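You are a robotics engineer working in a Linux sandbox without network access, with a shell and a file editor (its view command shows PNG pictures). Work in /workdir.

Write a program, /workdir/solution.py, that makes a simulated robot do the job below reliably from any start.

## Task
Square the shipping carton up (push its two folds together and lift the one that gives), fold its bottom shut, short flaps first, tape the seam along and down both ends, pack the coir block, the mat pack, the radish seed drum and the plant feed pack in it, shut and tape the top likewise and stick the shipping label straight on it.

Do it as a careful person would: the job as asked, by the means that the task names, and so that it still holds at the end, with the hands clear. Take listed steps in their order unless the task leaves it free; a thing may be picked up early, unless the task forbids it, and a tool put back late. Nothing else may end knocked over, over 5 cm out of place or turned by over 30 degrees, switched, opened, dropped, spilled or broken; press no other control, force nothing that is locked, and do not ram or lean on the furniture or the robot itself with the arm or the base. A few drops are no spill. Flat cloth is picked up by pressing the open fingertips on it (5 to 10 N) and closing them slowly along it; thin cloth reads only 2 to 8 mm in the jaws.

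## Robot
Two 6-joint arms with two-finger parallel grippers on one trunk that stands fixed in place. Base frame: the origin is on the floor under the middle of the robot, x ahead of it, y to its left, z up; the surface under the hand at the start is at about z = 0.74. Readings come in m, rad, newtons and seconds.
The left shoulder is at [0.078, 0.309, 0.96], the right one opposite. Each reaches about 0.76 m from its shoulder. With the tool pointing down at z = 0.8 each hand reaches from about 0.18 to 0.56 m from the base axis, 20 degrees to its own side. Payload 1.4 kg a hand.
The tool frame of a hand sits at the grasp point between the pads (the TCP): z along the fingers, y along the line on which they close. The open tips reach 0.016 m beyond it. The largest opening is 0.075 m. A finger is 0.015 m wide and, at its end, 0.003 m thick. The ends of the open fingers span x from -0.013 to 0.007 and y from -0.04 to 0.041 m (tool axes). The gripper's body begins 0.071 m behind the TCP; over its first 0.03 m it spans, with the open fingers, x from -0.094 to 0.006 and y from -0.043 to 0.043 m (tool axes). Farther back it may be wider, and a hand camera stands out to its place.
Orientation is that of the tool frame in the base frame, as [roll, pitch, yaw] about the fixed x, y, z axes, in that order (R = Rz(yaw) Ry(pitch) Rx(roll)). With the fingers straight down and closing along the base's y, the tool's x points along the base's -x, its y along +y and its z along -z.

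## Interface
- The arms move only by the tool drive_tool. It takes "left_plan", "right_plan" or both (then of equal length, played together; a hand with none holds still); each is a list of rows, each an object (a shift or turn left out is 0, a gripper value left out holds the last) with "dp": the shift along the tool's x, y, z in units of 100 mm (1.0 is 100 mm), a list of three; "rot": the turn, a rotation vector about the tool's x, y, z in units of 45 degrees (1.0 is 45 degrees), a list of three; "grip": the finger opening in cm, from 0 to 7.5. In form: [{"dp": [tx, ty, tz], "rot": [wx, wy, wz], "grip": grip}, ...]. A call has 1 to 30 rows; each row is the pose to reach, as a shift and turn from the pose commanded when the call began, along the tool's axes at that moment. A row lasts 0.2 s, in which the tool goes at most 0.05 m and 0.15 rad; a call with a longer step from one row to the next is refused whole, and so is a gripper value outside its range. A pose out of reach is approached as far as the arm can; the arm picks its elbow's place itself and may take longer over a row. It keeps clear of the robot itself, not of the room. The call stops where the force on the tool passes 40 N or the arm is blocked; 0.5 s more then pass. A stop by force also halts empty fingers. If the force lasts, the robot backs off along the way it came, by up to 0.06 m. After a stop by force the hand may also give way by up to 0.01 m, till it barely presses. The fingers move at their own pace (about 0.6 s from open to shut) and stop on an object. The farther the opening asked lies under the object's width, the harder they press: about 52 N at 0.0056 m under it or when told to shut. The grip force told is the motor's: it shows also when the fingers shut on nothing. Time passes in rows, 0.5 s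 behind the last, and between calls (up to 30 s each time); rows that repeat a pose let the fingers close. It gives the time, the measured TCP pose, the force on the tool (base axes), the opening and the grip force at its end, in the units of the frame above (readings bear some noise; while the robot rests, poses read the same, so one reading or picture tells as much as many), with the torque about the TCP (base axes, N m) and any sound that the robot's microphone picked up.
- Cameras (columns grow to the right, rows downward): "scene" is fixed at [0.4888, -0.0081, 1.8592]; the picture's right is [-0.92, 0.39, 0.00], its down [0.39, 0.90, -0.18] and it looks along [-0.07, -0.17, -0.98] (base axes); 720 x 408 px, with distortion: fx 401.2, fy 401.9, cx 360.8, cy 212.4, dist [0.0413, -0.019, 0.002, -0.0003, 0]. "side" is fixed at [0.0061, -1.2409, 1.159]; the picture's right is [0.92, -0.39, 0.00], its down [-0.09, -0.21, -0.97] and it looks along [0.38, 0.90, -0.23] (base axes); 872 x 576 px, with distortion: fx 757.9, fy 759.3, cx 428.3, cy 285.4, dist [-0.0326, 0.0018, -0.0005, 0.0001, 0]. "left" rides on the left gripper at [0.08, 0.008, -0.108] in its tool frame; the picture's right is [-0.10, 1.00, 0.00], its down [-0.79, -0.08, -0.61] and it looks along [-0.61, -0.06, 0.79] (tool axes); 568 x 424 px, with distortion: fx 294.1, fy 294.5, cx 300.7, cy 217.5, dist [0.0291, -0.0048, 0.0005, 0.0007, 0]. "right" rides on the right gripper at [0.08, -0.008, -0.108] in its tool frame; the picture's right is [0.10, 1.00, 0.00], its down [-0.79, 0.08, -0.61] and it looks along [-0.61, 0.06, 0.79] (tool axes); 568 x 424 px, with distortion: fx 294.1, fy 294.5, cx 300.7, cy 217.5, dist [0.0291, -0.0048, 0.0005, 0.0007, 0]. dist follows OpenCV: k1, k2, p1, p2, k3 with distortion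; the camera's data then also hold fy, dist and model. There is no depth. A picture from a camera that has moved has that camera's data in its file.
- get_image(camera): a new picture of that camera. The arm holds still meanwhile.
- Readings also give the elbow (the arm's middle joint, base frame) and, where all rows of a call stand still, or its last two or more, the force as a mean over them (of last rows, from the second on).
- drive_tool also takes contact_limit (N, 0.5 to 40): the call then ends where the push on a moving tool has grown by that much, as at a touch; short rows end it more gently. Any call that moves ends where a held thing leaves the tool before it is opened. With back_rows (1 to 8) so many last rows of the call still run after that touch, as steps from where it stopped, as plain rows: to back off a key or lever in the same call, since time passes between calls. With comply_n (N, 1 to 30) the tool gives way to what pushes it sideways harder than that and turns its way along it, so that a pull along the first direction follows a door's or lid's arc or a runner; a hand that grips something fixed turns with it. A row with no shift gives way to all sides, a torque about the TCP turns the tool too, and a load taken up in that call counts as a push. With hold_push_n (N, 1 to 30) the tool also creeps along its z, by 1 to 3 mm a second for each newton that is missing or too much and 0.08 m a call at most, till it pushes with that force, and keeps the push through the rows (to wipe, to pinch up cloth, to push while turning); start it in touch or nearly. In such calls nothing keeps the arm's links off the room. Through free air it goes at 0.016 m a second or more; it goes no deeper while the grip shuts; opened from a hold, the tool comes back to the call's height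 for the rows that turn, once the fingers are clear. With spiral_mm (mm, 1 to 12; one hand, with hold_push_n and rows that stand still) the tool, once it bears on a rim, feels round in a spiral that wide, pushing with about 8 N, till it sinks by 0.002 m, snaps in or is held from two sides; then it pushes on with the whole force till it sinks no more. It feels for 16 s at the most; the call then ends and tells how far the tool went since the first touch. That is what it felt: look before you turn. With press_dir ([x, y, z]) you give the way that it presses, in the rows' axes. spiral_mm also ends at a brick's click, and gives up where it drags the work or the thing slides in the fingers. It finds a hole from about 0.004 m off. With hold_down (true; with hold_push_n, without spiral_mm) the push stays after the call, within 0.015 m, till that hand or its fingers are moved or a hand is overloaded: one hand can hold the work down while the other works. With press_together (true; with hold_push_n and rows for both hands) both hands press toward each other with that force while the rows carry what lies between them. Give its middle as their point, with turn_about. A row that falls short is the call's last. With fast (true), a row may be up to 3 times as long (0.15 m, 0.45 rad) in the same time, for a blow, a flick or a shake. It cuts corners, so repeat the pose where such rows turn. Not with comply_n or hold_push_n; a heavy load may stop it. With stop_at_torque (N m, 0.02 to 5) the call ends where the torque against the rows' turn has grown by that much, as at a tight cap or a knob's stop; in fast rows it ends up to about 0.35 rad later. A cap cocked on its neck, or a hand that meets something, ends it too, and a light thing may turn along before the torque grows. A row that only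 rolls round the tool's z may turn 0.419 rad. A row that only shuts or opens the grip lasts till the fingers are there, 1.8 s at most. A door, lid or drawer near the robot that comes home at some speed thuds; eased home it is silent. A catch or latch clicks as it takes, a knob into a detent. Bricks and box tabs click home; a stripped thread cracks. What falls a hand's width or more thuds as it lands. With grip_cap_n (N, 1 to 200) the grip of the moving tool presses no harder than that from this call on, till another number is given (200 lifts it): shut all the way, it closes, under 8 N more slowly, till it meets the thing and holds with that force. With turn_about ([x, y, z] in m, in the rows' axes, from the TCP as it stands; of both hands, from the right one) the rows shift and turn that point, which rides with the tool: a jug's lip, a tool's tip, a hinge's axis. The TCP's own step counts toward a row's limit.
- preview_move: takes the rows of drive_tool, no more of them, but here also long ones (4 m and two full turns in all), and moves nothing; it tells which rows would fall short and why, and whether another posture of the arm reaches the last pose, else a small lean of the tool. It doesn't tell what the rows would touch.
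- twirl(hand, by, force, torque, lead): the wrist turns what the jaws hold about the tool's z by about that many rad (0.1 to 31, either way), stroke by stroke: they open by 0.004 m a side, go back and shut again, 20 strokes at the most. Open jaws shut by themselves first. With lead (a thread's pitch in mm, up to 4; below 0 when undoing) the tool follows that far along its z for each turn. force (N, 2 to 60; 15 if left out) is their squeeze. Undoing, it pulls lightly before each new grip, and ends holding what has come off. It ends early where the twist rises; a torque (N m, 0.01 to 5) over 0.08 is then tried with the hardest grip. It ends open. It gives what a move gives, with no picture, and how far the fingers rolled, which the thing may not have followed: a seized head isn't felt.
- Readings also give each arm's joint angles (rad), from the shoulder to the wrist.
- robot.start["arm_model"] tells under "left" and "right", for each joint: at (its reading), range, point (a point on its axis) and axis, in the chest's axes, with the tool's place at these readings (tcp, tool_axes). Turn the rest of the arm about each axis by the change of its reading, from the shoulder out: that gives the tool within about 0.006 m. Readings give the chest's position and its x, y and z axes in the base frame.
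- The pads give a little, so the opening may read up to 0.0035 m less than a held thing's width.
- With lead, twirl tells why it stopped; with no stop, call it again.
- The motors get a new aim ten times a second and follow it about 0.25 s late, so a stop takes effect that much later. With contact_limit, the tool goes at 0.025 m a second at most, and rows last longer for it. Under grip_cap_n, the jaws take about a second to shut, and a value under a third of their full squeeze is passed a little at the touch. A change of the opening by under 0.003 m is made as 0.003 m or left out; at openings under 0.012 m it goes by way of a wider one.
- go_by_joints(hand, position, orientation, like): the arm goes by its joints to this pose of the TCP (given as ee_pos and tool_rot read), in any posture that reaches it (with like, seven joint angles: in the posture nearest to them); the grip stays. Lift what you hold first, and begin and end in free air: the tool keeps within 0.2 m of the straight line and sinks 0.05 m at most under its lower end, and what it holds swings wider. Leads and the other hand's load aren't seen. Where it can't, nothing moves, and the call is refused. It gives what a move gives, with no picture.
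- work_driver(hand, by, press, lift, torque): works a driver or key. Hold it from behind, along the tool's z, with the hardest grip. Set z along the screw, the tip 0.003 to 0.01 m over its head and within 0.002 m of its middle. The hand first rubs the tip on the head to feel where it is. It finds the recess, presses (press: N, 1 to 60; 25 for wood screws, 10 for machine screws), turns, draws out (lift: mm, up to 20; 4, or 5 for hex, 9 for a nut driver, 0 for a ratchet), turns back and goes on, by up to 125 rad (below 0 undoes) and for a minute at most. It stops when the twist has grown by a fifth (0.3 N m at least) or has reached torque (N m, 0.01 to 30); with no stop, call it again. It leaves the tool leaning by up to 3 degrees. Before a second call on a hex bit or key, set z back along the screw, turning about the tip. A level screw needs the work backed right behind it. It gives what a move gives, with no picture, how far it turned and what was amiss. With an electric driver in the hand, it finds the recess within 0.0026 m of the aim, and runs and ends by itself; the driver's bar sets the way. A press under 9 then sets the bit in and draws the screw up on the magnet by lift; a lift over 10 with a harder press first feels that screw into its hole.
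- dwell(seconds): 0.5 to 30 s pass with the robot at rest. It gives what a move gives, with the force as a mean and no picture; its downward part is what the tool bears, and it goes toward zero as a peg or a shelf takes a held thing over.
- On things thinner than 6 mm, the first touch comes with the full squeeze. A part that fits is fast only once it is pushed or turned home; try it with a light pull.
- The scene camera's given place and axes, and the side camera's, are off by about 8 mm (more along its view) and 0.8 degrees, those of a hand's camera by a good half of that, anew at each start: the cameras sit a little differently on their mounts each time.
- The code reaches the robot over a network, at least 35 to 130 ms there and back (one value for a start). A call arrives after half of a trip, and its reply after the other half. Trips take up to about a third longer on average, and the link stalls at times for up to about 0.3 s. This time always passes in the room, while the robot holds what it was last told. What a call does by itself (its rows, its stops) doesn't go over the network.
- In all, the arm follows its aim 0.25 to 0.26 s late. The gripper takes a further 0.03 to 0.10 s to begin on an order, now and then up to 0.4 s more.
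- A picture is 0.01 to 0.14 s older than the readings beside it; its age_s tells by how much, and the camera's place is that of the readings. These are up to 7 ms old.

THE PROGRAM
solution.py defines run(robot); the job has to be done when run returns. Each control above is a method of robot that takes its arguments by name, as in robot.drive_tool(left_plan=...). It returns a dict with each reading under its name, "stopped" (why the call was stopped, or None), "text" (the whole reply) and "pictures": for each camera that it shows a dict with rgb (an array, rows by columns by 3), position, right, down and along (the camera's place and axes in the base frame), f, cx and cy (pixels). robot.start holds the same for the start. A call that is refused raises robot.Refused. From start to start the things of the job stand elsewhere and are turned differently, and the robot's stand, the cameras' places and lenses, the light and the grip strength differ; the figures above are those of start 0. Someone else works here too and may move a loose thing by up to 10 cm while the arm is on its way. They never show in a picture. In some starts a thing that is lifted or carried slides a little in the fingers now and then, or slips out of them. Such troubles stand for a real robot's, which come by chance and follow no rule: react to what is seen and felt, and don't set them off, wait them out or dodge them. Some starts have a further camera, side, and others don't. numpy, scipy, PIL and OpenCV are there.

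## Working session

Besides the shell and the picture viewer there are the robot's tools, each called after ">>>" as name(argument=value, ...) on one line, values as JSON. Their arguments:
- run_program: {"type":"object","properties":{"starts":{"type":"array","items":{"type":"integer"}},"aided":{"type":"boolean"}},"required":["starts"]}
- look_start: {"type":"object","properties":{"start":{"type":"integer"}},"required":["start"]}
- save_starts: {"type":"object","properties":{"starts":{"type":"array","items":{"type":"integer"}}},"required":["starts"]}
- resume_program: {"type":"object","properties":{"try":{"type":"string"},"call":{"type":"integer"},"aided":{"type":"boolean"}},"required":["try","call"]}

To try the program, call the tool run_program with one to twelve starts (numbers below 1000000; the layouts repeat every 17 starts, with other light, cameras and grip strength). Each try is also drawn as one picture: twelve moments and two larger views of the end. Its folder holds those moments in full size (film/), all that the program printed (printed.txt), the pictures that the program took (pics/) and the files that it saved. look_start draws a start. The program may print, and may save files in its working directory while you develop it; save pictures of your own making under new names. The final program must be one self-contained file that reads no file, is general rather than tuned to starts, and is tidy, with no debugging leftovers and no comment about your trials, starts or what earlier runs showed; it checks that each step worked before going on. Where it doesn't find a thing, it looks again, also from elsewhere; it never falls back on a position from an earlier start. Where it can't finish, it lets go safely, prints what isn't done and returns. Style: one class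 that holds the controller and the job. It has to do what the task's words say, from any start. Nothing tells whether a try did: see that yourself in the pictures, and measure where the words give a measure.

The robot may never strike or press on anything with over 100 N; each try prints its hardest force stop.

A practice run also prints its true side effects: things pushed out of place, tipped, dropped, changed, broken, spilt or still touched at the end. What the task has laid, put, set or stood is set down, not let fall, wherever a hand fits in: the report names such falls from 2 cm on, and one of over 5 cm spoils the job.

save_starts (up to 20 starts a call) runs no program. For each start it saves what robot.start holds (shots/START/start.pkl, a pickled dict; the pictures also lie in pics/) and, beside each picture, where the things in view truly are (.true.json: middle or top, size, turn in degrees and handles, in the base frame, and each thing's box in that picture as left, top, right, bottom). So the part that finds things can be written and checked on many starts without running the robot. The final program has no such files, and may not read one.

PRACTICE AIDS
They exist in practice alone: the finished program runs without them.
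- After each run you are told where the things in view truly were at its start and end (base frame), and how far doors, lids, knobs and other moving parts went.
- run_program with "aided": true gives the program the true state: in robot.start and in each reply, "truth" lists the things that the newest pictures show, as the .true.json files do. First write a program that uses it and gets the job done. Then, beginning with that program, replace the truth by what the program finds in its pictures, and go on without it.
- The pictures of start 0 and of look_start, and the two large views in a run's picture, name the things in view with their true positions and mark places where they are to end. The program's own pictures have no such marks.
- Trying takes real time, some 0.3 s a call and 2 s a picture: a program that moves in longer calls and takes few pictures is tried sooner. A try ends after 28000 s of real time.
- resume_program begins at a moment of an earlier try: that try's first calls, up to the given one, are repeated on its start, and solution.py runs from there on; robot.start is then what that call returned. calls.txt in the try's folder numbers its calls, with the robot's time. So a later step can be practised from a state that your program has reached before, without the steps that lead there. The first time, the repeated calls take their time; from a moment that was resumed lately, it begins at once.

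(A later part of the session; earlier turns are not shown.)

```bash
cd /workdir; cat src/80_job.py src/90_run.py
```

```text
    # ------------------------------------------------------------ the job

    def squaring_steps(self, goal):
        while not np.allclose(np.c_[goal.p, goal.R], np.c_[self.things["carton"].p, self.things["carton"].R]):
            self.lay_out(goal)
        self.square_up()
        self.carry_carton(-1, self.work.spot, -90)

    def closing_steps(self, work):
        self.note("carton", Record(kind="carton", angle=88, flaps={}, p=vec(*work.spot, self.table_z + HEIGHT / 2 + FLAP), R=rot(Z, -90) @ rot(X, -90)))
        for end in (-1, 1):
            self.fold_flaps()
            self.carry_carton(end, work.spot, work.yaw)
            self.fold_flaps()
            self.stow("right")
            self.bear_gun(WORKING_GRASP)
            self.hold_flaps()
            self.tape_seam()
            self.unload("right")
            if end < 0:
                self.tumble(work)
                self.tumble(work)
                self.carry_carton(1, work.spot, -90)
        gun = self.things["gun"]
        gaps = [box_distance(gun.p + GUN_BALLS[:, :3] @ gun.R.T, box) - GUN_BALLS[:, 3] for box in solid(self.things["carton"])]
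        self.rehearsal.gap = min(self.rehearsal.gap, np.min(gaps) - 0.015)

    def plan_work(self):
        """Chooses where and how turned the carton is to be closed, by going through the steps in thought."""
        choices = sorted(product((0.425, 0.41, 0.44), np.arange(-0.21, 0.1, 0.03), (0, -5, 5)),
                         key=lambda c: abs(c[0] - 0.425) + abs(c[1] + 0.025) + abs(c[2]) / 250)
        self.zones["work"] = best = cheapest(lambda work: self.rehearse(Packer.closing_steps, work),
                                             [Record(spot=vec(x, y), yaw=min(-21 + 100 * y, -22) + turn) for x, y, turn in choices], 1.5)
        self.work = best.choice
        log('   work', self.work.spot, self.work.yaw, best.cost, best.room, best.gap, best.apart, best.why)

    def plan_squaring(self):
        """Chooses where to square the carton: where it lies if that will do, else as near there as may be."""
        carton = self.things["carton"]

        def effort(goal):
            return norm(goal.p - carton.p) / 0.2 + abs(wrap(heading(goal.R[:, 0]) - heading(carton.R[:, 0]))) / 60

        goals = [changed(carton, p=vec(x, side * y, carton.p[2]), R=rot(Z, side * yaw))
                 for x, y, yaw, side in product((0.34, 0.37, 0.4, 0.43, 0.46), np.arange(0, 0.3, 0.04), range(80, 121, 10), (-1, 1))]
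        goals = [goal for goal in goals if all(self.inside_table(goal.p + np.outer((-0.22, 0, 0.22), goal.R[:, 0])) > (0.03, 0.07, 0.03))]
        goals = sorted((goal for goal in goals if effort(goal) > 0.2 and carton.angle < 5), key=effort)[:200]
        self.zones["squaring"] = best = cheapest(lambda goal: self.rehearse(Packer.squaring_steps, goal, effort(goal) / 2), [carton] + goals,
                                                 1 + 1.5 * self.tries["sliding the flat carton"])
        log('   squaring', best.choice.p, heading(best.choice.R[:, 0]), effort(best.choice), best.cost, best.room, best.gap, best.apart, best.why)
        return best.choice

    def tape(self):
        """Presses the long flaps down and tapes the seam."""
        self.take_gun(WORKING_GRASP)
        self.hold_flaps()
        if self.tape_seam():
            self.taped.add(self.lid().end)
        self.stow("left", outward=20)
        self.put_down("right", self.arms["right"].load.thing)

    def next_step(self):
        """What has to be done now, going by what was last seen: its name, the method and its arguments."""
        carton, gun, end = self.things["carton"], self.things["gun"], 1 if self.taped else -1
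        part = "top" if end > 0 else "bottom"

        def angles(walls):
            return [carton.flaps.get((wall, end), 0) for wall in walls]

        def folded(walls):
            return min(angles(walls)) > (35 if walls is LONG else 66)

        if len(self.taped) < 2:
            self.zones.pop("squaring", None)
            unsquared = abs(carton.R[2, 2]) > 0.5 and carton.angle < 68
            goal = self.plan_squaring() if unsquared else carton
            parking = self.plan_parking()
            for name in self.in_the_way():
                return f"moving the {name} aside", self.relocate, name
            if parking is not gun:
                return "laying the tape gun ready", self.shift_gun, parking
            if goal is not carton:
                return "sliding the flat carton", self.lay_out, goal
            if unsquared:
                return "squaring the carton", self.square_up, self.tries["squaring the carton"] % 3 != 1
            if end * carton.R[2, 1] < 0.5 and abs(carton.R[2, 2]) < 0.5:
                task = f"tipping the carton onto its {'end' if abs(carton.R[2, 1]) > 0.5 else 'bottom'}"
                return task, self.tumble, self.work, 90, (0, 4, -4, 7, -7)[self.tries[task] % 5]
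            yaw = self.work.yaw if folded(SHORT) else -90
            astray = norm(carton.p[:2] - self.work.spot) / 0.012 + abs(wrap(heading(carton.R[:, 0]) - yaw, 180)) / 6
            if folded(LONG) and astray > 4:
                return "setting the carton straight", self.tumble, self.work, 0
            if end * carton.R[2, 1] < 0.5 or astray > (2.5 if folded(SHORT) and not folded(LONG) else 4):
                return f"standing the carton {part} up at {yaw:.0f} degrees", self.carry_carton, end, self.work.spot, yaw
            if max(angles(LONG)) > 7 + 2 * self.tries[f"opening the {part}"] and min(angles(SHORT)) < 15:
                return f"opening the {part}", self.spread_flaps
            for name in SLOTS:
                if end > 0 and name in self.things:
                    self.zones.clear()
                    return f"packing the {name}", self.pack, name
            if not folded(LONG):
                return f"folding the {part}'s {'long' if folded(SHORT) else 'short'} flaps", self.fold_flaps
            return f"taping the {part}", self.tape
        if norm(gun.p - self.gun_home.p) > 0.02 or gun.R[:, 0] @ self.gun_home.R[:, 0] < cos(8):
            return "putting the tape gun back", self.shift_gun, self.gun_home
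        if not self.label:
            return "sticking the label on", self.stick_label
        return None

    def recover(self):
        """After a step has gone wrong: puts back what is still held, lets go of the carton and backs away."""
        for hand, arm in sorted(self.arms.items(), key=lambda item: not item[1].load):
            pose = self.pose(hand)
            if arm.load and self.gap(hand) < arm.load.width - 0.012:
                self.missed = arm.load.thing.kind
                self.fallen.add(self.missed)
                self.release(hand, changed(arm.load.thing, p=vec(*pose.p[:2], arm.load.thing.p[2])), 0.03)
            with suppress(Trouble):
                self.move(0.06, **{one: self.pose(one) for one in ([hand] if arm.load else SIDE)})
                if not arm.load:
                    self.unload(hand)
                    self.set_grip(hand, max(self.gap(hand), 0.015))
                self.move(0.06, **{hand: self.raised(hand, pose, 0.04)})
            if not arm.in_step:
                self.resync(hand)
            if arm.load:
                self.put_down(hand, arm.load.thing)
        self.stow(*sorted(SIDE, key=lambda hand: -self.aim(hand).p[2]), outward=20)

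    def do_job(self):
        try:
            self.persist("surveying the table", self.survey)
            self.mark('cal')
            self.plan_work()
            self.work_on()
            print("The carton is packed, taped and labelled.")
        except Trouble as trouble:
            left = {"the bottom": -1 not in self.taped, **{f"packing the {name}": name not in self.packed for name in GOODS},
                    "the top": 1 not in self.taped, "the label": not self.label}
            print(f"Stopped, because {trouble}. Not done: {', '.join(filter(left.get, left))}.")
            log('EXC', trouble, self.where(trouble))
        self.attempt("clearing the hands", self.stow, *SIDE)

    def persist(self, task, *step):
        if not any(self.attempt(task, *step) for _ in range(3)):
            raise Trouble(f"{task} does not work")

    def attempt(self, task, method, *arguments):
        """Does one step; tells whether it went through without trouble."""
        try:
            method(*arguments)
            return True
        except Trouble as trouble:
            print(f"While {task}: {trouble}.")
            log('TROUBLE', trouble, self.where(trouble))
        for _ in range(3):
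            self.seed += 1
            with suppress(Trouble):
                self.recover()
                break
        return False

    def work_on(self):
        while step := self.next_step():
            task, before = step[0], self.things["carton"]
            self.tries[task] += 1
            if self.tries[task] > 7:
                raise Trouble(f"{task} does not work")
            log('>>', task)
            self.attempt(*step)
            self.persist("looking at the carton", self.observe, before)
            if self.missed:
                self.persist(f"looking for the {self.missed}", self.hunt, self.missed)
                self.missed = None
            self.mark(task)


def run(robot):
    Packer(robot).do_job()
```

```bash
cd /workdir; ls runs | tail -12; for n in 0 2 3 4 11 15 16; do echo == $n; grep -h "check label\|sticking" runs/081_start$n/printed.txt | cut -c1-200; done; cat src/50_find.py
```

```text
077_start6
078_start6
079_start13
080_start13
081_start0
081_start11
081_start15
081_start16
081_start2
081_start3
081_start4
081_start6
== 0
== 2
== 3
== 4
== 11
== 15
== 16

    # ------------------------------------------------------------ finding the things

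    def spot(self, name, views, reach=None, leeway=0.0):
        """Looks for a thing in pictures, anywhere or within reach of where it last was. Gives the best match and notes it, if it is sure."""
        known = self.things.get(name)
        others = [box for other, thing in (self.things | self.packed).items() if name not in (other, "carton") for box in solid(thing)]
        views = [changed(view, nearness=nearness(view, others)) for view in views]

        def allowed(p):
            on_table = self.inside_table(p) > -0.02 if self.table and name not in ("table", "leaflet") else p[:, 0] > 0
            return on_table & (norm(p - known.p) < reach) if reach else on_table

        def match(size, looks, doubt=0.0):
            best = search(views, looks, self.table_z + {"gun": 0.029, "carton": 0.006}.get(name, 0),
                          allowed, range(-60, 61, 8) if name in ("table", "leaflet") else range(0, 360, 15))
            return changed(best, kind=name, size=size, score=best.score - doubt, angle=2, flaps={})

        tipped = fallen_looks(name) if name in GOODS and name in self.fallen else []
        found = max([match(GOODS.get(name), LOOKS[name])] + [match(*way, 0.1) for way in tipped], key=lambda best: best.score)
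        found.sure = found.score > SURE[name] and found.seen > (0.2 if name in ("table", "leaflet") else 0.7)
        log('   spot', self.tell_spot(name, found, found.sure))
        if found.sure and name == "table":
            self.table = found
        elif found.sure and not (leeway and norm(found.p - known.p) < leeway):
            self.things[name] = found
        return found

    def spot_best(self, name, *sets, **options):
        return any(self.spot(name, views, **options).sure for views in sets)

    def hunt(self, name):
        """Looks for a thing from above, and with the hands' cameras at whatever is like it and all over the table."""
        self.stow(*SIDE)
        views, seen = [self.look("scene")], []
        guess = self.things[name].p if name in self.things else vec(0.4, {"gun": -0.5, "feeder": 0.4}.get(name, 0), self.table_z)
        unseen = sorted((vec(*arm_foot(hand)[:2], self.table_z) + far * rot(Z, side * azimuth)[:, 0] for (hand, side), (far, azimuth)
                         in product(SIDE.items(), ((0.4, -40), (0.6, -20), (0.3, 0), (0.55, 15), (0.42, 40), (0.38, 70)))),
                        key=lambda point: -norm(point - guess)) + [guess]
        while unseen:
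            found = self.spot(name, views if self.mounts["scene"].any() else views[-1:])
            checked = any(norm(found.p - point) < 0.1 for point in seen)
            if found.sure and (checked or name not in GOODS):
                return
            seen.append(found.p if seen and found.score > 0.55 and not checked else unseen.pop())
            hand = self.nearer_hand(seen[-1])
            with suppress(Trouble):
                self.stow(OTHER[hand])
                self.aim_camera(hand, seen[-1], seen[-1] - arm_foot(hand) - 0.5 * Z, 0.38)
                views.append(self.look(hand))
        raise Trouble(f"the {name} is nowhere to be seen")

    @staticmethod
    def nearer_hand(point):
        return "left" if point[1] > 0 else "right"

    def survey(self):
        """Finds everything on the table, and calibrates arms and cameras on the flat carton."""
        self.stow(*SIDE)
        views = [self.first_view, self.look("scene")]
        for name in LOOKS:
            self.spot(name, views)
        if "carton" not in self.things:
            self.hunt("carton")
        for hand in SIDE:
            for way in self.survey_poses(hand, 12):
                with suppress(Trouble):
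                    self.travel(**{hand: way})
                    views.append(self.look(hand))
            self.stow(hand)
        for _ in range(2):
            self.orient_flat_carton(views)
            fit = self.calibrate(views)
        log('   calibrated', fit)
        if fit < 0.6:
            raise Trouble("the pictures of the flat carton do not agree")
        missing = [name for name in LOOKS if name != "carton" and not self.spot_best(name, views[:2], views)]
        for name in missing:
            self.things.pop(name, None)
            self.hunt(name)

    def orient_flat_carton(self, views):
        """The slit between the upper flaps lies off the middle, away from the fold that gives."""
        carton = self.things["carton"]
        slits = vec(*product(np.linspace(0.02, 0.04, 21), (-0.11, -0.09, -0.07, 0.07, 0.09, 0.11), (0.005,))).reshape(21, 6, 3)
        depth = np.zeros(2)
        for view, k in product(views, (0, 1)):
            pixels = project(view, carton.p + slits @ (carton.R @ rot(Z, 180 * k)).T)
            if sample(view.open, pixels).all() and (view.camera == "scene" or self.mounts[view.camera].any()):
                light = sample(view.tints[..., 0], pixels).mean(1)
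                depth[k] += np.median(light) - light.min()
        log('   slit', depth)
        self.things["carton"] = changed(carton, R=carton.R @ rot(Z, 180 * (depth[0] > depth[1])))

    def fit_carton(self, views, guess, reaches):
        """Fits the carton's place, squareness and loose flaps to its outline. Its score is the share of the outline that shows."""
        loose = [(wall, end) for wall in WALLS for end in (-1, 1) if end not in self.taped and guess.angle > 5]
        spread = np.r_[0.03, 0.03, 0.002, 15, 0.5 if self.taped or guess.angle < 5 else 15, [6] * len(loose)]
        others = [box for name, thing in self.things.items() if name != "carton" for box in solid(thing)]

        def model(x):
            carton = changed(guess, R=rot(Z, x[3]) @ guess.R, angle=guess.angle + x[4])
            low = min(plate.centre @ carton.R[2] - np.abs(carton.R[2] @ plate.axes) @ plate.half
                      for key, plate in carton_plates(carton).items() if key in WALLS or key in loose and abs(carton.R[2, 1]) > 0.5)
            carton.p = vec(*guess.p[:2], self.table_z - low + CARD * (bool(self.taped) and carton.R[2, 1] > 0.5)) + x[:3]
            carton.flaps = guess.flaps | {key: guess.flaps.get(key, 0) + turn for key, turn in zip(loose, x[5:])}
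            return carton, placed(carton_plates(carton).values(), carton.p, carton.R)

        def misses(x):
            boxes = model(x)[1]
            return np.concatenate([((project(view, spots(boxes, which, local)) - found) * normal).sum(1)
                                   for view, which, local, found, normal in matches])

        x = np.zeros(len(spread))
        for reach in reaches:
            boxes, matches, count = model(x)[1], [], 1
            for view in views:
                which, local, normal = outline(view, boxes)
                points = spots(boxes, which, local)
                pixels = project(view, points)
                offset, fall = find_steps(view, pixels, normal, reach if view.camera in SIDE else max(reach / 2.5, 3))
                shown = ~behind(view.p, points, others) & (sample(view.open, pixels + vec(-5, 0, 5)[:, None, None] * normal).min(0) > 0.5)
                good, count = shown & (fall > 0.18), count + shown.sum()
                matches.append((view, which[good], local[good], (pixels + offset[:, None] * normal)[good], normal[good]))
            x = improve(misses, x, spread, reach / 4, 0.15)
        return changed(model(x)[0], score=np.sum(np.abs(misses(x)) < 2) / count, count=count)

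    def scan_flap(self, views, carton, key):
        """The angle at which the free edges of a flap show, if that is clearly another than the one assumed."""
        others = placed([plate for other, plate in carton_plates(carton).items() if other != key], carton.p, carton.R)
        places = np.vstack([np.linspace((-0.9, 1, 0), (0.9, 1, 0), 16), *[np.linspace((side, -0.2, 0), (side, 0.9, 0), 6) for side in (-1, 1)]])
        assumed, angles, scores = carton.flaps[key], np.arange(-60, 96, 2), []
        for angle in angles:
            flap = placed([carton_plates(changed(carton, flaps={key: angle}))[key]], carton.p, carton.R)[0]
            points, along = flap.centre + places * (1, key[1], 1) * flap.half @ flap.axes.T, flap.axes.T[[0] * 16 + [1] * 12]
            weights = [sample(view.open, project(view, points)) * ~behind(view.p, points, others) for view in views]
            scores.append((np.sum(np.multiply(weights, [edginess(view, points, along) for view in views])) + 4) / (np.sum(weights) + 12))
        needed = max(np.max(scores, where=np.abs(angles - assumed) < 7, initial=0) + 0.12, 0.71 if assumed > 75 else 0.57)
        return angles[np.argmax(scores)] if max(scores) > needed else assumed

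    def find_carton(self, views, before):
        """Finds the carton as the last step should have left it or, failing that, as it may be instead."""
        expected, reaches = self.things["carton"], (24, 14, 8, 5, 3)

        def anywhere(guess):
            points = np.vstack([lattice(plate._replace(half=plate.half * (0.93, 0.93, 0)), 3)[::3] for plate in carton_plates(guess).values()])
            found = search(views, [("card", points @ guess.R.T)], guess.p[2], lambda p: norm(p - guess.p) < (0.2 if best.score > 0.3 else 0.35), range(-90, 90, 10))
            return self.fit_carton(views, changed(guess, p=found.p, R=found.R @ guess.R) if found.score else guess, reaches)

        best = self.fit_carton(views, expected, reaches)
        if best.score < 0.75:
            guesses = [expected, before]
            if abs(expected.R[2, 2]) > 0.5:
                guesses += [changed(expected, angle=angle, p=vec(*expected.p[:2], self.table_z + CARD + WIDTH / 2 * sin(angle))) for angle in (20, 40, 60)]
            fits = [best, self.fit_carton(views, before, reaches), *map(anywhere, guesses)]
            log('   guesses', [round(fit.score, 2) for fit in fits])
            best = max(fits, key=lambda fit: fit.score + 0.03 * (fit is fits[0]))
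        end = round(best.R[2, 1])
        if end and end not in self.taped:
            flaps = best.flaps | {(wall, end): self.scan_flap(views, best, (wall, end)) for wall in WALLS}
            best = best if flaps == best.flaps else self.fit_carton(views, changed(best, flaps=flaps), reaches[2:])
        log('   carton', self.tell_carton(best))
        if best.score < 0.45:
            raise Trouble("the carton is not to be made out")
        self.things["carton"] = best

    def watch(self, hand):
        self.aim_camera(hand, self.things["carton"].p, vec(0.4, -0.65 * SIDE[hand], -0.65), 0.36)

    def observe(self, before):
        """Looks at the carton from both sides and from above, and finds the loose things anew."""
        for hand in sorted(SIDE, key=lambda hand: self.aim(hand).p[2]):
            self.watch(hand)
        views = [self.look(camera) for camera in self.mounts]
        self.find_carton(views, before)
        for name in ("gun", *GOODS):
            if name in self.things:
                self.spot_best(name, views[-1:], views, reach=0.16, leeway=0.025)
        if len(self.taped) == 2:
            self.label = self.find_label(views)

    def confirm(self, name, *hands):
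        """Just before hands meet a thing, looks whether it is still there."""
        known = self.things[name]
        if self.rehearsal:
            return known
        views = [self.look(camera) for camera in (*hands, "scene")]
        if name == "carton":
            found = self.fit_carton(views, known, (10, 5, 3))
            log('   confirm', self.tell_carton(found))
            if found.count > 40 and (found.score < 0.35 or norm(found.p - known.p) > 0.01):
                raise Trouble("the carton has moved")
            return known
        found = trace(views[0], known) if name in GOODS else None
        log('   confirm', found and self.tell_spot(name, changed(found, seen=1), found.score > 0.85))
        if found and found.score > 0.85:
            self.things[name] = found
        elif not self.spot(name, views, 0.16).sure:
            self.tries[name] += 1
            if self.tries[name] % 2:
                self.missed = name
                raise Trouble(f"the {name} is not where it was")
        elif norm(self.things[name].p - known.p) > 0.02 or np.any(self.things[name].size != known.size):
            raise Trouble(f"the {name} has moved")
        return self.things[name]
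```

```bash
cd /workdir; cat src/25_looks.py; cat off.py
```

```text
# A pixel has a colour if all its terms are positive; light, red and blue are its tints relative to the table's.
COLOURS = {"table": lambda light, red, blue: (light + 0.7, 0.22 - light, 0.14 - abs(red), 0.16 - abs(blue - 0.03)),
           "white": lambda light, red, blue: (light - 0.15, 0.22 - abs(red - 0.1), 0.25 - abs(blue - 0.05)),
           "dark": lambda light, red, blue: (-0.3 - light, 0.35 - abs(red - 0.15), blue + 0.1),
           "card": lambda light, red, blue: (red - blue - 0.28, red - 0.1, light + 1.6),
           "brown": lambda light, red, blue: (-0.05 - light, red - blue - 0.25, red - 0.1),
           "red": lambda light, red, blue: (red - 0.4, blue - 0.05, red - blue - 0.15),
           "yellow": lambda light, red, blue: (light + 0.6, red - blue - 0.35, -0.15 - blue - 1.3 * red, red + 0.1),
           "green": lambda light, red, blue: (-light, -0.09 - red, 0.1 - blue),
           "orange": lambda light, red, blue: (light + 0.8, red - 0.2, red - blue - 0.5)}


def rim(length, width, *heights, at=0.0):
    steps = np.linspace(-0.5, 0.5, 7)
    return vec(*[(at + a * length, b * width, z) for a, b, z in product(steps, steps, heights) if max(abs(a), abs(b)) == 0.5])


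def circle(radius, z, middle=ZERO):
    return middle + radius * rot(Z, np.arange(0, 360, 15))[..., 0] + z * Z


def on_easel(length, width):
    return rim(length, width, 0.004) @ rot(Y, -55).T + vec(0.095, 0, 0.132)


# For each kind of thing, the colours that points on it show; a minus means any other colour.
LOOKS = {
    "leaflet": [("white", np.vstack([on_easel(0.28, 0.38), on_easel(0.318, 0.412)])), ("-white", on_easel(0.345, 0.44))],
    "carton": [("card", np.vstack([rim(0.2, 0.14, 0), rim(0.33, 0.23, 0), rim(0.357, 0.25, 0)])),
               ("-card", np.vstack([rim(0.372, 0.264, 0), rim(0.39, 0.28, 0)]))],
    "table": [("table", np.vstack([rim(*TABLE * part - 0.01, 0) for part in (0.6, 0.9, 1)])),
              ("-table", np.vstack([rim(*TABLE + more, 0) for more in (0.01, 0.06)]))],
    "feeder": [("white", rim(0.102, 0.071, 0.075, at=-0.03)), ("-white", rim(0.114, 0.083, 0.075, at=-0.03)),
               ("dark", rim(0.112, 0.114, 0.075)[7:]), ("white", rim(0.03, 0.04, 0.075, at=-0.015))],
    "gun": [("green", rim(0.112, 0.016, 0.012, -0.012)), ("green", circle(0.028, 0.029, ROLL)), ("orange", circle(0.042, 0.025, ROLL))],
    "coir block": [("brown", rim(0.081, 0.048, 0.004, 0.031)), ("white", rim(0.054, 0.033, 0.032))],
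    "mat pack": [("white", rim(0.09, 0.038, 0.028)), ("white green", rim(0.091, 0.046, 0.003, 0.028)),
                 ("-white dark", rim(0.108, 0.064, 0.028))],
    "radish seed drum": [("red", np.vstack([circle(0.012, 0.044), circle(0.023, 0.044)])), ("-red", circle(0.03, 0.04))],
    "plant feed pack": [("yellow", rim(0.033, 0.033, 0.042)), ("yellow orange", rim(0.037, 0.037, 0.003, 0.041)),
                        ("-yellow", rim(0.048, 0.048, 0.042))]}


SURE = {"leaflet": 0.5, "carton": 0.72, "table": 0.45, "feeder": 0.72, "gun": 0.72,
        "coir block": 0.66, "mat pack": 0.66, "radish seed drum": 0.72, "plant feed pack": 0.66}


def fallen_looks(name):
    """Size and looks of one of the goods, for each other way in which it may lie after a fall."""
    a, b, c = GOODS[name]
    if "drum" in name:
        ring, axle = circle(1, 0)[:13] @ rot(X, -90), a / 2 * Z
        return [(vec(a, c, b), [("red", axle + a / 2 * ring + 0.018 * Y), ("-red table", axle + a / 2 * ring - 0.006 * Y),
                                ("-red", axle + (a / 2 + 0.004) * ring + 0.028 * Y)])]
    body = {"coir block": "brown white", "mat pack": "green white", "plant feed pack": "yellow orange"}[name]
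    return [(size, [(body, rim(*size[:2] - 0.005, 0.004, size[2])), (body, rim(*size[:2] / 2, size[2])), ("-" + body, rim(*size[:2] + 0.012, size[2]))])
            for size in vec((a, b, c), (a, c, b), (b, c, a))]


def is_round(good):
    return "drum" in good.kind and good.size[0] == good.size[1]


def relative_tints(view, z):
    """A picture's tints less those of the table nearby, which cancels the light and the camera's cast."""
    image = tints(cv2.GaussianBlur(view.rgb, (3, 3), 0.6))
    small = image[4::8, 4::8]
    row, column = np.indices(small.shape[:2]) * 8 + 4
    ground = on_level(view, np.c_[column.ravel(), row.ravel()], z).reshape(small.shape)
    likely = view.open[4::8, 4::8] * np.exp(-norm((ground[..., :2] - (0.55, 0)) / (0.35, 0.6)) ** 4) * (small[..., 0] > 4)
    weight = likely * np.exp(-norm((small - (4.95, -0.09, -0.09)) / (0.5, 0.13, 0.13)) ** 2) + 1e-12
    for blur in (200, 200, 8, 5):
        level = np.average(small, (0, 1), weight[..., None] + 0 * small)
        local = cv2.GaussianBlur(weight[..., None] * (small - level), (0, 0), blur)
        level = level + local / (cv2.GaussianBlur(weight, (0, 0), blur)[..., None] + 0.003)
        weight = likely ** 0.3 * np.exp(-norm((small - level) / (0.25, 0.06, 0.06)) ** 2) + 1e-12
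    return image - cv2.resize(level.astype(np.float32), image.shape[1::-1])


def nearness(view, boxes):
    """For each pixel, the inverse of the depth at which it shows one of the boxes."""
    row, column = np.indices(view.rgb.shape[:2])[:, ::2, ::2] + 0.5
    depth = first_hits(view.p, rays(view, np.dstack([column, row])), boxes, -0.004).reshape(row.shape)
    return cv2.resize(np.float32(1 / depth), view.rgb.shape[1::-1])


def shown(view, points):
    """The pixels of points, and how far nothing hides them."""
    pixels = project(view, points)
    return pixels, sample(view.open, pixels) * (sample(view.nearness, pixels) * ((points - view.p) @ view.R[:, 2]) < 1)


def colour_map(view, colour):
    """For each pixel, how surely it has one of the named colours."""
    if colour not in view.maps:
        inside = np.max([np.min(COLOURS[name](*cv2.split(view.tints)), 0) for name in colour.strip("-").split()], 0)
        view.maps[colour] = np.clip(0.5 + (-5 if "-" in colour else 5) * inside, 0, 1)
    return view.maps[colour]


def likeness(views, looks, poses):
    """How well the pictures show a thing at each pose (x, y, z, yaw), and which share of it they show at all."""
    R, scores, shares = np.swapaxes(rot(Z, poses[:, 3]), 1, 2), [], []
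    for colour, points in looks:
        seen = hits = 0
        for view in views:
            pixels, weight = shown(view, poses[:, None, :3] + points @ R)
            seen, hits = seen + weight, hits + weight * sample(colour_map(view, colour), pixels)
        scores.append(((hits + 0.4 * np.maximum(1 - seen, 0)) / np.maximum(seen, 1)).mean(1))
        shares.append(np.minimum(seen, 1).mean(1))
    return np.exp(np.log(np.array(scores) + 0.02).mean(0)), np.mean(shares, 0)


def search(views, looks, z, allowed, yaws=range(0, 360, 15)):
    """The pose at which the pictures look most like a thing, among the places that are allowed."""
    random, (colour, points) = np.random.default_rng(3), looks[0]
    size = max(norm(part[:, :2]).max() for _, part in looks)
    x, y = grid(np.arange(0, 1.2, 0.005), np.arange(-0.9, 0.9, 0.005))
    seeds = np.c_[x, y, 0 * x + z + points[0, 2]]
    seeds = seeds[likeness(views, [(colour, ZERO[None])], np.c_[seeds, x])[0] > 0.5]
    if not len(seeds):
        return Record(p=ZERO, score=0, seen=0)
    yaw = random.choice(yaws, 40000)
    poses = np.c_[random.choice(seeds, 40000) - apply(rot(Z, yaw), random.choice(points, 40000)), yaw]
    poses[:, 2] = z
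    poses = poses[allowed(poses[:, :3])][:5000]
    if len(poses) < 8:
        return Record(p=ZERO, score=0, seen=0)
    for step, kept in zip(np.geomspace(0.004 + size / 15, 0.0004, 9), (24, 12, 8, 4, 4, 4, 4, 4, 1)):
        score, seen = likeness(views, looks, poses)
        order = np.argsort(-score * allowed(poses[:, :3]))
        best = poses[order[:kept]]
        poses = np.vstack([best, random.choice(best, 60 * kept) + random.normal(0, step, (60 * kept, 4)) * (1, 1, 0, 1 / size / DEG)])
    return Record(p=best[0, :3], R=rot(Z, best[0, 3]), score=score[order[0]], seen=seen[order[0]])


def trace(view, good):
    """The pose near a known one at which the silhouette of one of the goods is sharpest; shadows are soft and do not mislead it."""
    boxes = solid(good)
    if is_round(good):
        boxes = [Box(boxes[0].centre, boxes[0].half * (0.98, 0.26, 1), rot(Z, angle)) for angle in range(0, 180, 30)]
    which, local, normal = outline(view, boxes, 0.004)
    points, best = spots(boxes, which, local) - good.p, ZERO
    for step, count in ((vec(0.0015, 0.0015, 3), (14, 14, 4)), (vec(0.0004, 0.0004, 0.6), (4, 4, 4))):
        moves = best + step * np.column_stack(grid(*[range(-n, n + 1) for n in count]))
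        pixels = project(view, (good.p + moves * (1, 1, 0))[:, None] + points @ rot(Z, -moves[:, 2]))
        outer, inner = (sample(view.tints, pixels + side * normal) for side in (1.5, -1.5))
        shown = sample(view.open, pixels + 3 * normal)
        score = (np.tanh(norm(outer - inner) ** 2 / 0.025) * shown).sum(1) / np.maximum(shown.sum(1), 0.6 * len(points))
        best = moves[score.argmax()]
    return changed(good, p=good.p + best * (1, 1, 0), R=rot(Z, best[2]) @ good.R, score=score.max())
"""offline helpers: from off import *"""
import glob,os,json,sys
os.chdir('/workdir')
exec(compile(''.join(open(f).read() for f in sorted(glob.glob('src/[0-8]*.py')))+open('dev.py').read(),'/workdir/lib.py','exec'))
os.system('rm -f v/a.png; cat src/[0-8]*.py dev.py > lib.py')
np.set_printoptions(precision=3,suppress=True,linewidth=200)
def log(*a): print(*[np.round(x,3).tolist() if isinstance(x,(np.ndarray,float)) else x for x in a])
def load(f):
    v,st=pickle.loads(zlib.decompress(open(f,'rb').read())); s=Packer.__new__(Packer); vars(s).update(st)
    for a in s.arms.values(): a.error=np.r_[a.error,0][:13]
    v.open=v.open.astype(np.float32); v.tints=relative_tints(v,s.table_z); v.maps={}; v.nearness=0*v.open; up(s); v.warmth=warmth(v.rgb); s.rehearsal=None
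    return s,v
def views(d,cam=''): return sorted(glob.glob(f'runs/{d}/view*{cam}.pk'))
def shot(n):
    return Packer(Record(start=pickle.load(open(f'shots/{n}/start.pkl','rb'))))
def truth(n): return {t['name']:t for f in glob.glob(f'shots/{n}/pics/*.true.json') for t in json.load(open(f))['things']}
def mont(ims,cols,w,out='v/a.png'):
    ims=[cv2.resize(i,(w,int(i.shape[0]*w/i.shape[1])),interpolation=cv2.INTER_AREA if w<i.shape[1] else cv2.INTER_CUBIC) for i in ims]; h=max(i.shape[0] for i in ims)
    ims=[np.pad(i,((0,h-i.shape[0]),(0,0),(0,0))) for i in ims]; ims+=[ims[0]*0]*(-len(ims)%cols)
    cv2.imwrite(out,np.vstack([np.hstack(ims[i:i+cols]) for i in range(0,len(ims),cols)])[...,::-1])
def masked(v):
    im=v.rgb.copy(); cv2.drawContours(im,cv2.findContours(v.open.astype(np.uint8),cv2.RETR_LIST,cv2.CHAIN_APPROX_NONE)[0],-1,(0,255,255),1); return im
def dots(im,P,col=(255,0,0),r=1):
    for p in np.reshape(P,(-1,2)): cv2.circle(im,np.round(p*16).astype(int).tolist(),int(r*16),col,-1,cv2.LINE_AA,4)
    return im
def text(im,t): cv2.putText(im,str(t),(4,22),0,0.7,(255,255,0),2); return im
def scene(n):
    """a Dev controller for a layout, filled from truth, arms stowed"""
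    s=shot(n); s.__class__=Dev; T={k.replace('shipping carton ',''):t for k,t in truth(n).items()}
    s.robot=Record(T=T,fake=True); s.things={k:true_thing(T,k) for k in LOOKS if true_thing(T,k)}; s.table_z=min(t['foot_top_z'][0] for t in T.values() if 'foot_top_z' in t)
    for h in SIDE: s.arms[h].q=vec(-75*DEG,-.35,2,.9,np.pi/2,0)
    return s
SCENES=pickle.load(open('scenes.pk','rb'))
def full(n):
    s=shot(n); s.table_z,th=SCENES[n]; s.things=dict(th); s.table=s.things.pop('table')
    for h in SIDE: s.arms[h].q=vec(-75*DEG,-.35,2,.9,np.pi/2,0)
    return s
def mark(r,n):
    _,name,st,T=pickle.loads(zlib.decompress(open(glob.glob(f'runs/{r}*/mark_{n}.pk')[0],'rb').read())); s=Packer.__new__(Packer); vars(s).update(st); s.T=T; up(s); return s
def marks(r):
    import re
    return sorted(int(re.findall(r'mark_(\d+)',f)[0]) for f in glob.glob(f'runs/{r}/mark_*.pk'))
def up(s):
    for k,t in s.things.items(): t.size=getattr(t,'size',GOODS.get(k))
    if isinstance(s.packed,set): s.packed={}
    s.fallen=getattr(s,'fallen',set())
def drymark(n,text,k=0):
    b=[x for x in open(f'/tmp/dry/{n}/log.txt').read().split('\n== ')[1:] if text in x][k]
    _,name,st,T=pickle.loads(zlib.decompress(open(f'/tmp/dry/{n}/mark_{b.split()[0]}.pk','rb').read())); s=Packer.__new__(Packer); vars(s).update(st); up(s); return s
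```

```bash
cd /workdir; ls runs/081_start0 | grep -v "view\|mark" ; for n in 0 2 3 4 11 15 16; do echo == $n; grep -h "check label\|sticking" runs/081_start$n/log.txt | cut -c1-200; done; cat Q S; cat dev.py | head -150
```

```text
calls.txt
film
film.png
log.txt
pics
printed.txt
solution.py
== 0
   check label 0.50247383 [-0.048, -0.013, 0.002] -1.721
   check label 0.518035 [-0.048, 0.012, 0.002] 1.417
== 2
   check label 0.5441792 [0.064, 0.046, 0.002] 23.324
   check label 0.54551655 [0.068, 0.042, 0.002] 22.856
== 3
   check label 0.5091213 [0.073, -0.022, 0.002] 85.985
   check label 0.51085687 [0.053, -0.04, 0.002] -1.844
== 4
   check label 0 0 0
   check label 0 0 0
>> sticking the label on
   check label 0.87194324 [-0.017, 0.023, 0.002] 1.746
== 842 sticking the label on
== 11
   check label 0 0 0
>> sticking the label on
   check label 0.93214387 [-0.013, 0.022, 0.002] 0.111
== 729 sticking the label on
== 15
   check label 0 0 0
   check label 0 0 0
>> sticking the label on
   check label 0.90063524 [-0.016, 0.018, 0.002] -0.135
== 846 sticking the label on
== 16
   check label 0 0 0
   check label 0 0 0
>> sticking the label on
   check label 0.89439243 [-0.01, 0.023, 0.002] 2.084
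== 789 sticking the label on
#!/bin/bash
# Q RUN 'from' ['to'] : compact log of one step
d=$(ls -d /workdir/runs/$1* | tail -1); awk -v a="$2" -v b="${3:-^== }" '$0~a{f=1} f{print} f&&$0~b&&$0!~a{exit}' $d/log.txt | grep -v "   spot\|hardest" | sed -E 's/^ +box/ #/; s/ [bt]:0,0,0,0//g; s/^ ([0-9]+) [0-9]+s/\1/; s/\(the readings.*//; s/0\.([0-9])/.\1/g; s/, /,/g' | tr '\n' '~' | sed 's/~ #/ #/g' | tr '~' '\n' | cut -c1-${CUT:-170}
#!/bin/bash
# S [run] : step-level log of the last (or given) run
d=$(ls -d /workdir/runs/${1:-}* | tail -1); grep -E "^(>>|==|TROUBLE|EXC|DONE|real)|   (carton|confirm|guesses|work|squaring|calibrated|check)|stopped :" $d/log.txt | sed 's/^== \([0-9]*\).*/   =\1/; s/(the readings are from after the stop)//; s/play:[0-9]* //g; s/send:[0-9]* *//g; s/a move was cut short: //' | grep -v "! stopped" | cut -c1-${CUT:-170}


# ======== DEV ========
import pickle, time, traceback, zlib
LOG = None
def log(*a):
    global LOG
    if LOG is None: LOG = open('log.txt', 'w')
    if not QUIET: print(*[np.round(x, 3).tolist() if isinstance(x, (np.ndarray, float, tuple, list)) else x for x in a], file=LOG, flush=True)
QUIET = []
mm = lambda v: ','.join(str(int(round(x * 1000))) for x in v)
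NAMES = {'gun': 'green tape gun', 'feeder': 'label feeder', 'carton': 'shipping carton'}
class Spy:
    def __init__(s, robot): s.r = robot; s.n = 0; s.T = {}; s.start = robot.start; s.Refused = robot.Refused; s.now = {}; s.fake = type(robot).__name__ == 'Fake'; s.take(robot.start)
    def take(s, r):
        s.now = {t['name'].replace('shipping carton ', ''): t | {'n': s.n} for t in r.get('truth') or []}; s.T.update(s.now)
    def __getattr__(s, k):
        def f(**kw):
            s.n += 1; r = getattr(s.r, k)(**kw); s.take(r); return r
        return f
def true_thing(T, k):
    t = T.get(NAMES.get(k, k))
    if not t: return None
    R = rot(Z, t['yaw'] + 90 * (k in ('feeder', 'leaflet'))); p = vec(*t['centre'][:2], t['foot_top_z'][0])
    if k == 'carton': return Record(kind=k, angle=2, flaps={}, R=R, p=p + .006 * Z + 0.075 * R[:, 0])
    return Record(kind=k, size=GOODS.get(k), p=vec(*t['handles'][0]) if k == 'gun' else p - R @ vec(0.0965 * (k == 'leaflet'), 0, 0), R=R)
class Dev(Packer):
    def rehearse(s, *a):
        QUIET.append(1)
        try: return super().rehearse(*a)
        finally: QUIET.pop()
    def imagine(s, states):
        r = s.rehearsal; a = r.room, r.gap, r.apart; super().imagine(states); r.why = getattr(r, 'why', {})
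        for k, x, y in zip('rga', a, (r.room, r.gap, r.apart)):
            if y < x: r.why[k] = ''.join(h[0] for h in states) + next(' %s:%d' % (f.name, f.lineno) for f in traceback.extract_stack()[::-1] if f.name not in ('imagine', 'move', 'play', 'travel', 'go', 'shift', 'lift_off'))
    def imagine_carton(s):
        r = s.rehearsal; a = r.gap; super().imagine_carton(); r.why = getattr(r, 'why', {})
        if r.gap < a: r.why['c'] = round(r.gap, 3).item(), int(r.carton.angle), mm(r.carton.p)
    def send(s, paths, options):
        try: super().send(paths, options)
        except Trouble: s.tell(paths); raise
    def play(s, states, **o):
        if not s.rehearsal: s.near(states)
        super().play(states, **o); s.rehearsal or s.tell(states)
    def near(s, states):
        B = {h: s.balls(h, np.array([r[0] for r in rows]), max(r[1] for r in rows)) for h, rows in states.items()}; o = {}
        for h, b in B.items():
            c, r = b[..., :3], b[..., 3]; blunt = b.shape[-2] - FINGER_BALLS - len(s.arms[h].held)
            o[h[0] + ':table'] = (c[..., 2] - r - s.table_z)[:, :blunt].min()
            o[h[0] + ':body'] = min((box_distance(c[:, 5:], x) - r[:, 5:]).min() for x in ROBOT_BODY)
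            o['arms'] = ball_gap(b, B.get(OTHER[h], s.balls(OTHER[h]))).min()
            for k, t in s.things.items():
                n = blunt - 12 if k in ('carton', 'gun') or norm(t.p - c[:, -1]).min() < 0.06 or k == 'feeder' and len(s.taped) == 2 else None
                o[h[0] + ':' + k[:4]] = min((box_distance(c[:, 5:n], x) - r[:, 5:n]).min() for x in solid(t)) + (k == 'carton')
        o = {k: round(v * 1000) for k, v in o.items() if v < 0.004}
        if o: log('NEAR', [f.name + ':%d' % f.lineno for f in traceback.extract_stack()[::-1] if f.name not in ('near', 'move', 'play', 'go', 'shift', 'lift_off', 'set_grip', 'settle', 'travel', 'grasp', 'release')][0], str(o))
    def tell(s, paths):
        l = s.reading; o = ''
        for h in paths:
            a, b = s.pose(h), s.aim(h)
            o += f" {h[0].upper()} {mm(a.p)} e{mm(a.p - b.p)} r{norm(unspin(a.R @ b.R.T)) / DEG:.0f} F{mm(vec(*l[h + '_ft_force']) / 1000)} g{1000 * s.gap(h):.0f}"
            L = s.arms[h].load; t = L and s.robot.now.get(NAMES.get(L.thing.kind, L.thing.kind))
            if t:
                R = a.R @ L.R.T; p = a.p - R @ L.p
                o += f" [{mm((t['handles'][0] - p if L.thing.kind == 'gun' else t['centre'] - p - R[:, 2] * GOODS[L.thing.kind][2] / 2) @ R)} t{t['tilt']}" + (f" c{mm((t['centre'] - p) @ R)}]" if L.thing.kind == 'gun' else ']')
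        log(f" {s.robot.n} {l['clock']:.0f}s{o}")
        for k, v in l.items():
            if not (k.startswith(('left_', 'right_', 'chest')) or k in ('text', 'clock', 'pictures', 'truth', 'arm_model') or 'joints allow' in k or 'stopped in' in k or 'stops so far' in k or v is None or v == 'rip'): log('    !', k, ':', str(v))
        s.box()
    def box(s):
        T = s.robot.T; f = lambda k: '%d' % T[k]['now'] if k in T else '.'
        o = ' '.join(e[0] + ':' + ','.join(f(f'{w} {e} flap') for w in ('left', 'right', 'front', 'back')) for e in ('bottom', 'top')) + ' w' + f('left wall' if 'left wall' in T else 'right wall')
        b = T.get('shipping carton')
        if b: o += f" {b['centre']} y{b['yaw']:.0f} t{b['tilt']}"
        if T and o != getattr(s, '_o', None): log('      box', o)
        s._o = o
    def tell_spot(s, k, f, sure):
        t = true_thing(s.robot.T, k); o = f"{k[:4]} {f.score:.2f}/{f.seen:.1f}" + ' NO' * (not sure) + (' SIZE ' + mm(f.size) if k in GOODS and any(f.size != GOODS[k]) else '')
        per = 360 if k in ('gun', 'feeder') else 180 if k not in GOODS or GOODS[k][0] > GOODS[k][1] else 1e-3 if 'drum' in k else 90
        return o + ('' if not f.score else f" err {mm((f.p - t.p) @ t.R)} {wrap(heading(f.R[:, 0]) - heading(t.R[:, 0]), per):.0f}" if t else f" at {mm(f.p[:2])} {heading(f.R[:, 0]):.0f}")
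    def tell_carton(s, c):
        T = {k: t for k, t in s.robot.T.items() if t.get('n', 0) > s.robot.n - 6}; P = dict(zip(carton_plates(c), placed(carton_plates(c).values(), c.p, c.R)))
        E = [P[w].centre - T[n]['centre'] for w in WALLS for n in [w + ' wall' if w != 'front' else 'shipping carton'] if n in T]; s.box()
        return (f"{c.score:.2f}/{c.count} at {mm(c.p)} y{heading(c.R[:, 0]):.0f} w{c.angle:.0f} " + ' '.join(','.join('%d' % c.flaps.get((w, e), 0) for w in ('left', 'right', 'front', 'back')) for e in (-1, 1))
                + (f" err {mm(np.mean(E, 0))} max {np.abs(E).max() * 1000:.0f}" if E else ''))
    def where(s, e): return ' '.join(f.name + ':%d' % f.lineno for f in traceback.extract_tb(e.__traceback__)[1:])
    def look(s, camera):
        v = super().look(camera); s.keep(v); return v
    def keep(s, v):
        if not s.robot.fake: open(f'view{s.robot.n:04d}_{v.camera}.pk', 'wb').write(zlib.compress(pickle.dumps((changed(v, tints=None, warmth=None, nearness=None, maps={}), s.state() | {'T': s.robot.T})), 1))
    def pic(s, *cs):
        for c in cs:
            try: s.robot.get_image(camera=c)
            except s.robot.Refused: pass
        s.box()
    def state(s): return {k: v for k, v in vars(s).items() if k not in ('robot', 'first_view', 'reading')} | {'zones': {}, 'reading': {k: v for k, v in s.reading.items() if k.startswith(('left_', 'right_', 'clock'))}}
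    def mark(s, name):
        if 'side' in s.robot.start['pictures'] or getattr(s, '_side', 0): s._side = 1; s.pic('side')
        log('==', s.robot.n, name); open(f'mark_{s.robot.n}.pk', 'wb').write(zlib.compress(pickle.dumps((s.robot.n, name, s.state(), s.robot.T))))
        if globals().get('STOP', '~') in name: raise SystemError('stop')
def run(robot):
    t0 = time.time(); spy = Spy(robot); C = globals().get('Dry', Dev)
    try:
        if 'STATE' in globals():
            s = C.__new__(C); spy.n, name, st, T = pickle.loads(zlib.decompress(STATE)); vars(s).update(globals().get('NEW', {}) | st); s.robot = spy; spy.T = T
            if spy.fake:
                for h in SIDE: robot.setp(h, *s.arms[h].command); robot.st[h + '_finger_gap'] = s.gap(h)
            if s.work: s.zones['work'] = s.rehearse(Packer.closing_steps, s.work)
            else: s.plan_work()
            s.work_on(); s.stow(*SIDE)
        else:
            s = C(spy); s.keep(s.first_view); s.do_job()
        if s.label: log('DONE')
    except Exception as e:
        log('EXC', repr(e), Dev.where(0, e)); s.pic('side', 'scene')
    finally:
        log('real', round(time.time() - t0), 'cpu', round(time.process_time()), 'clock', s.reading['clock'])
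```

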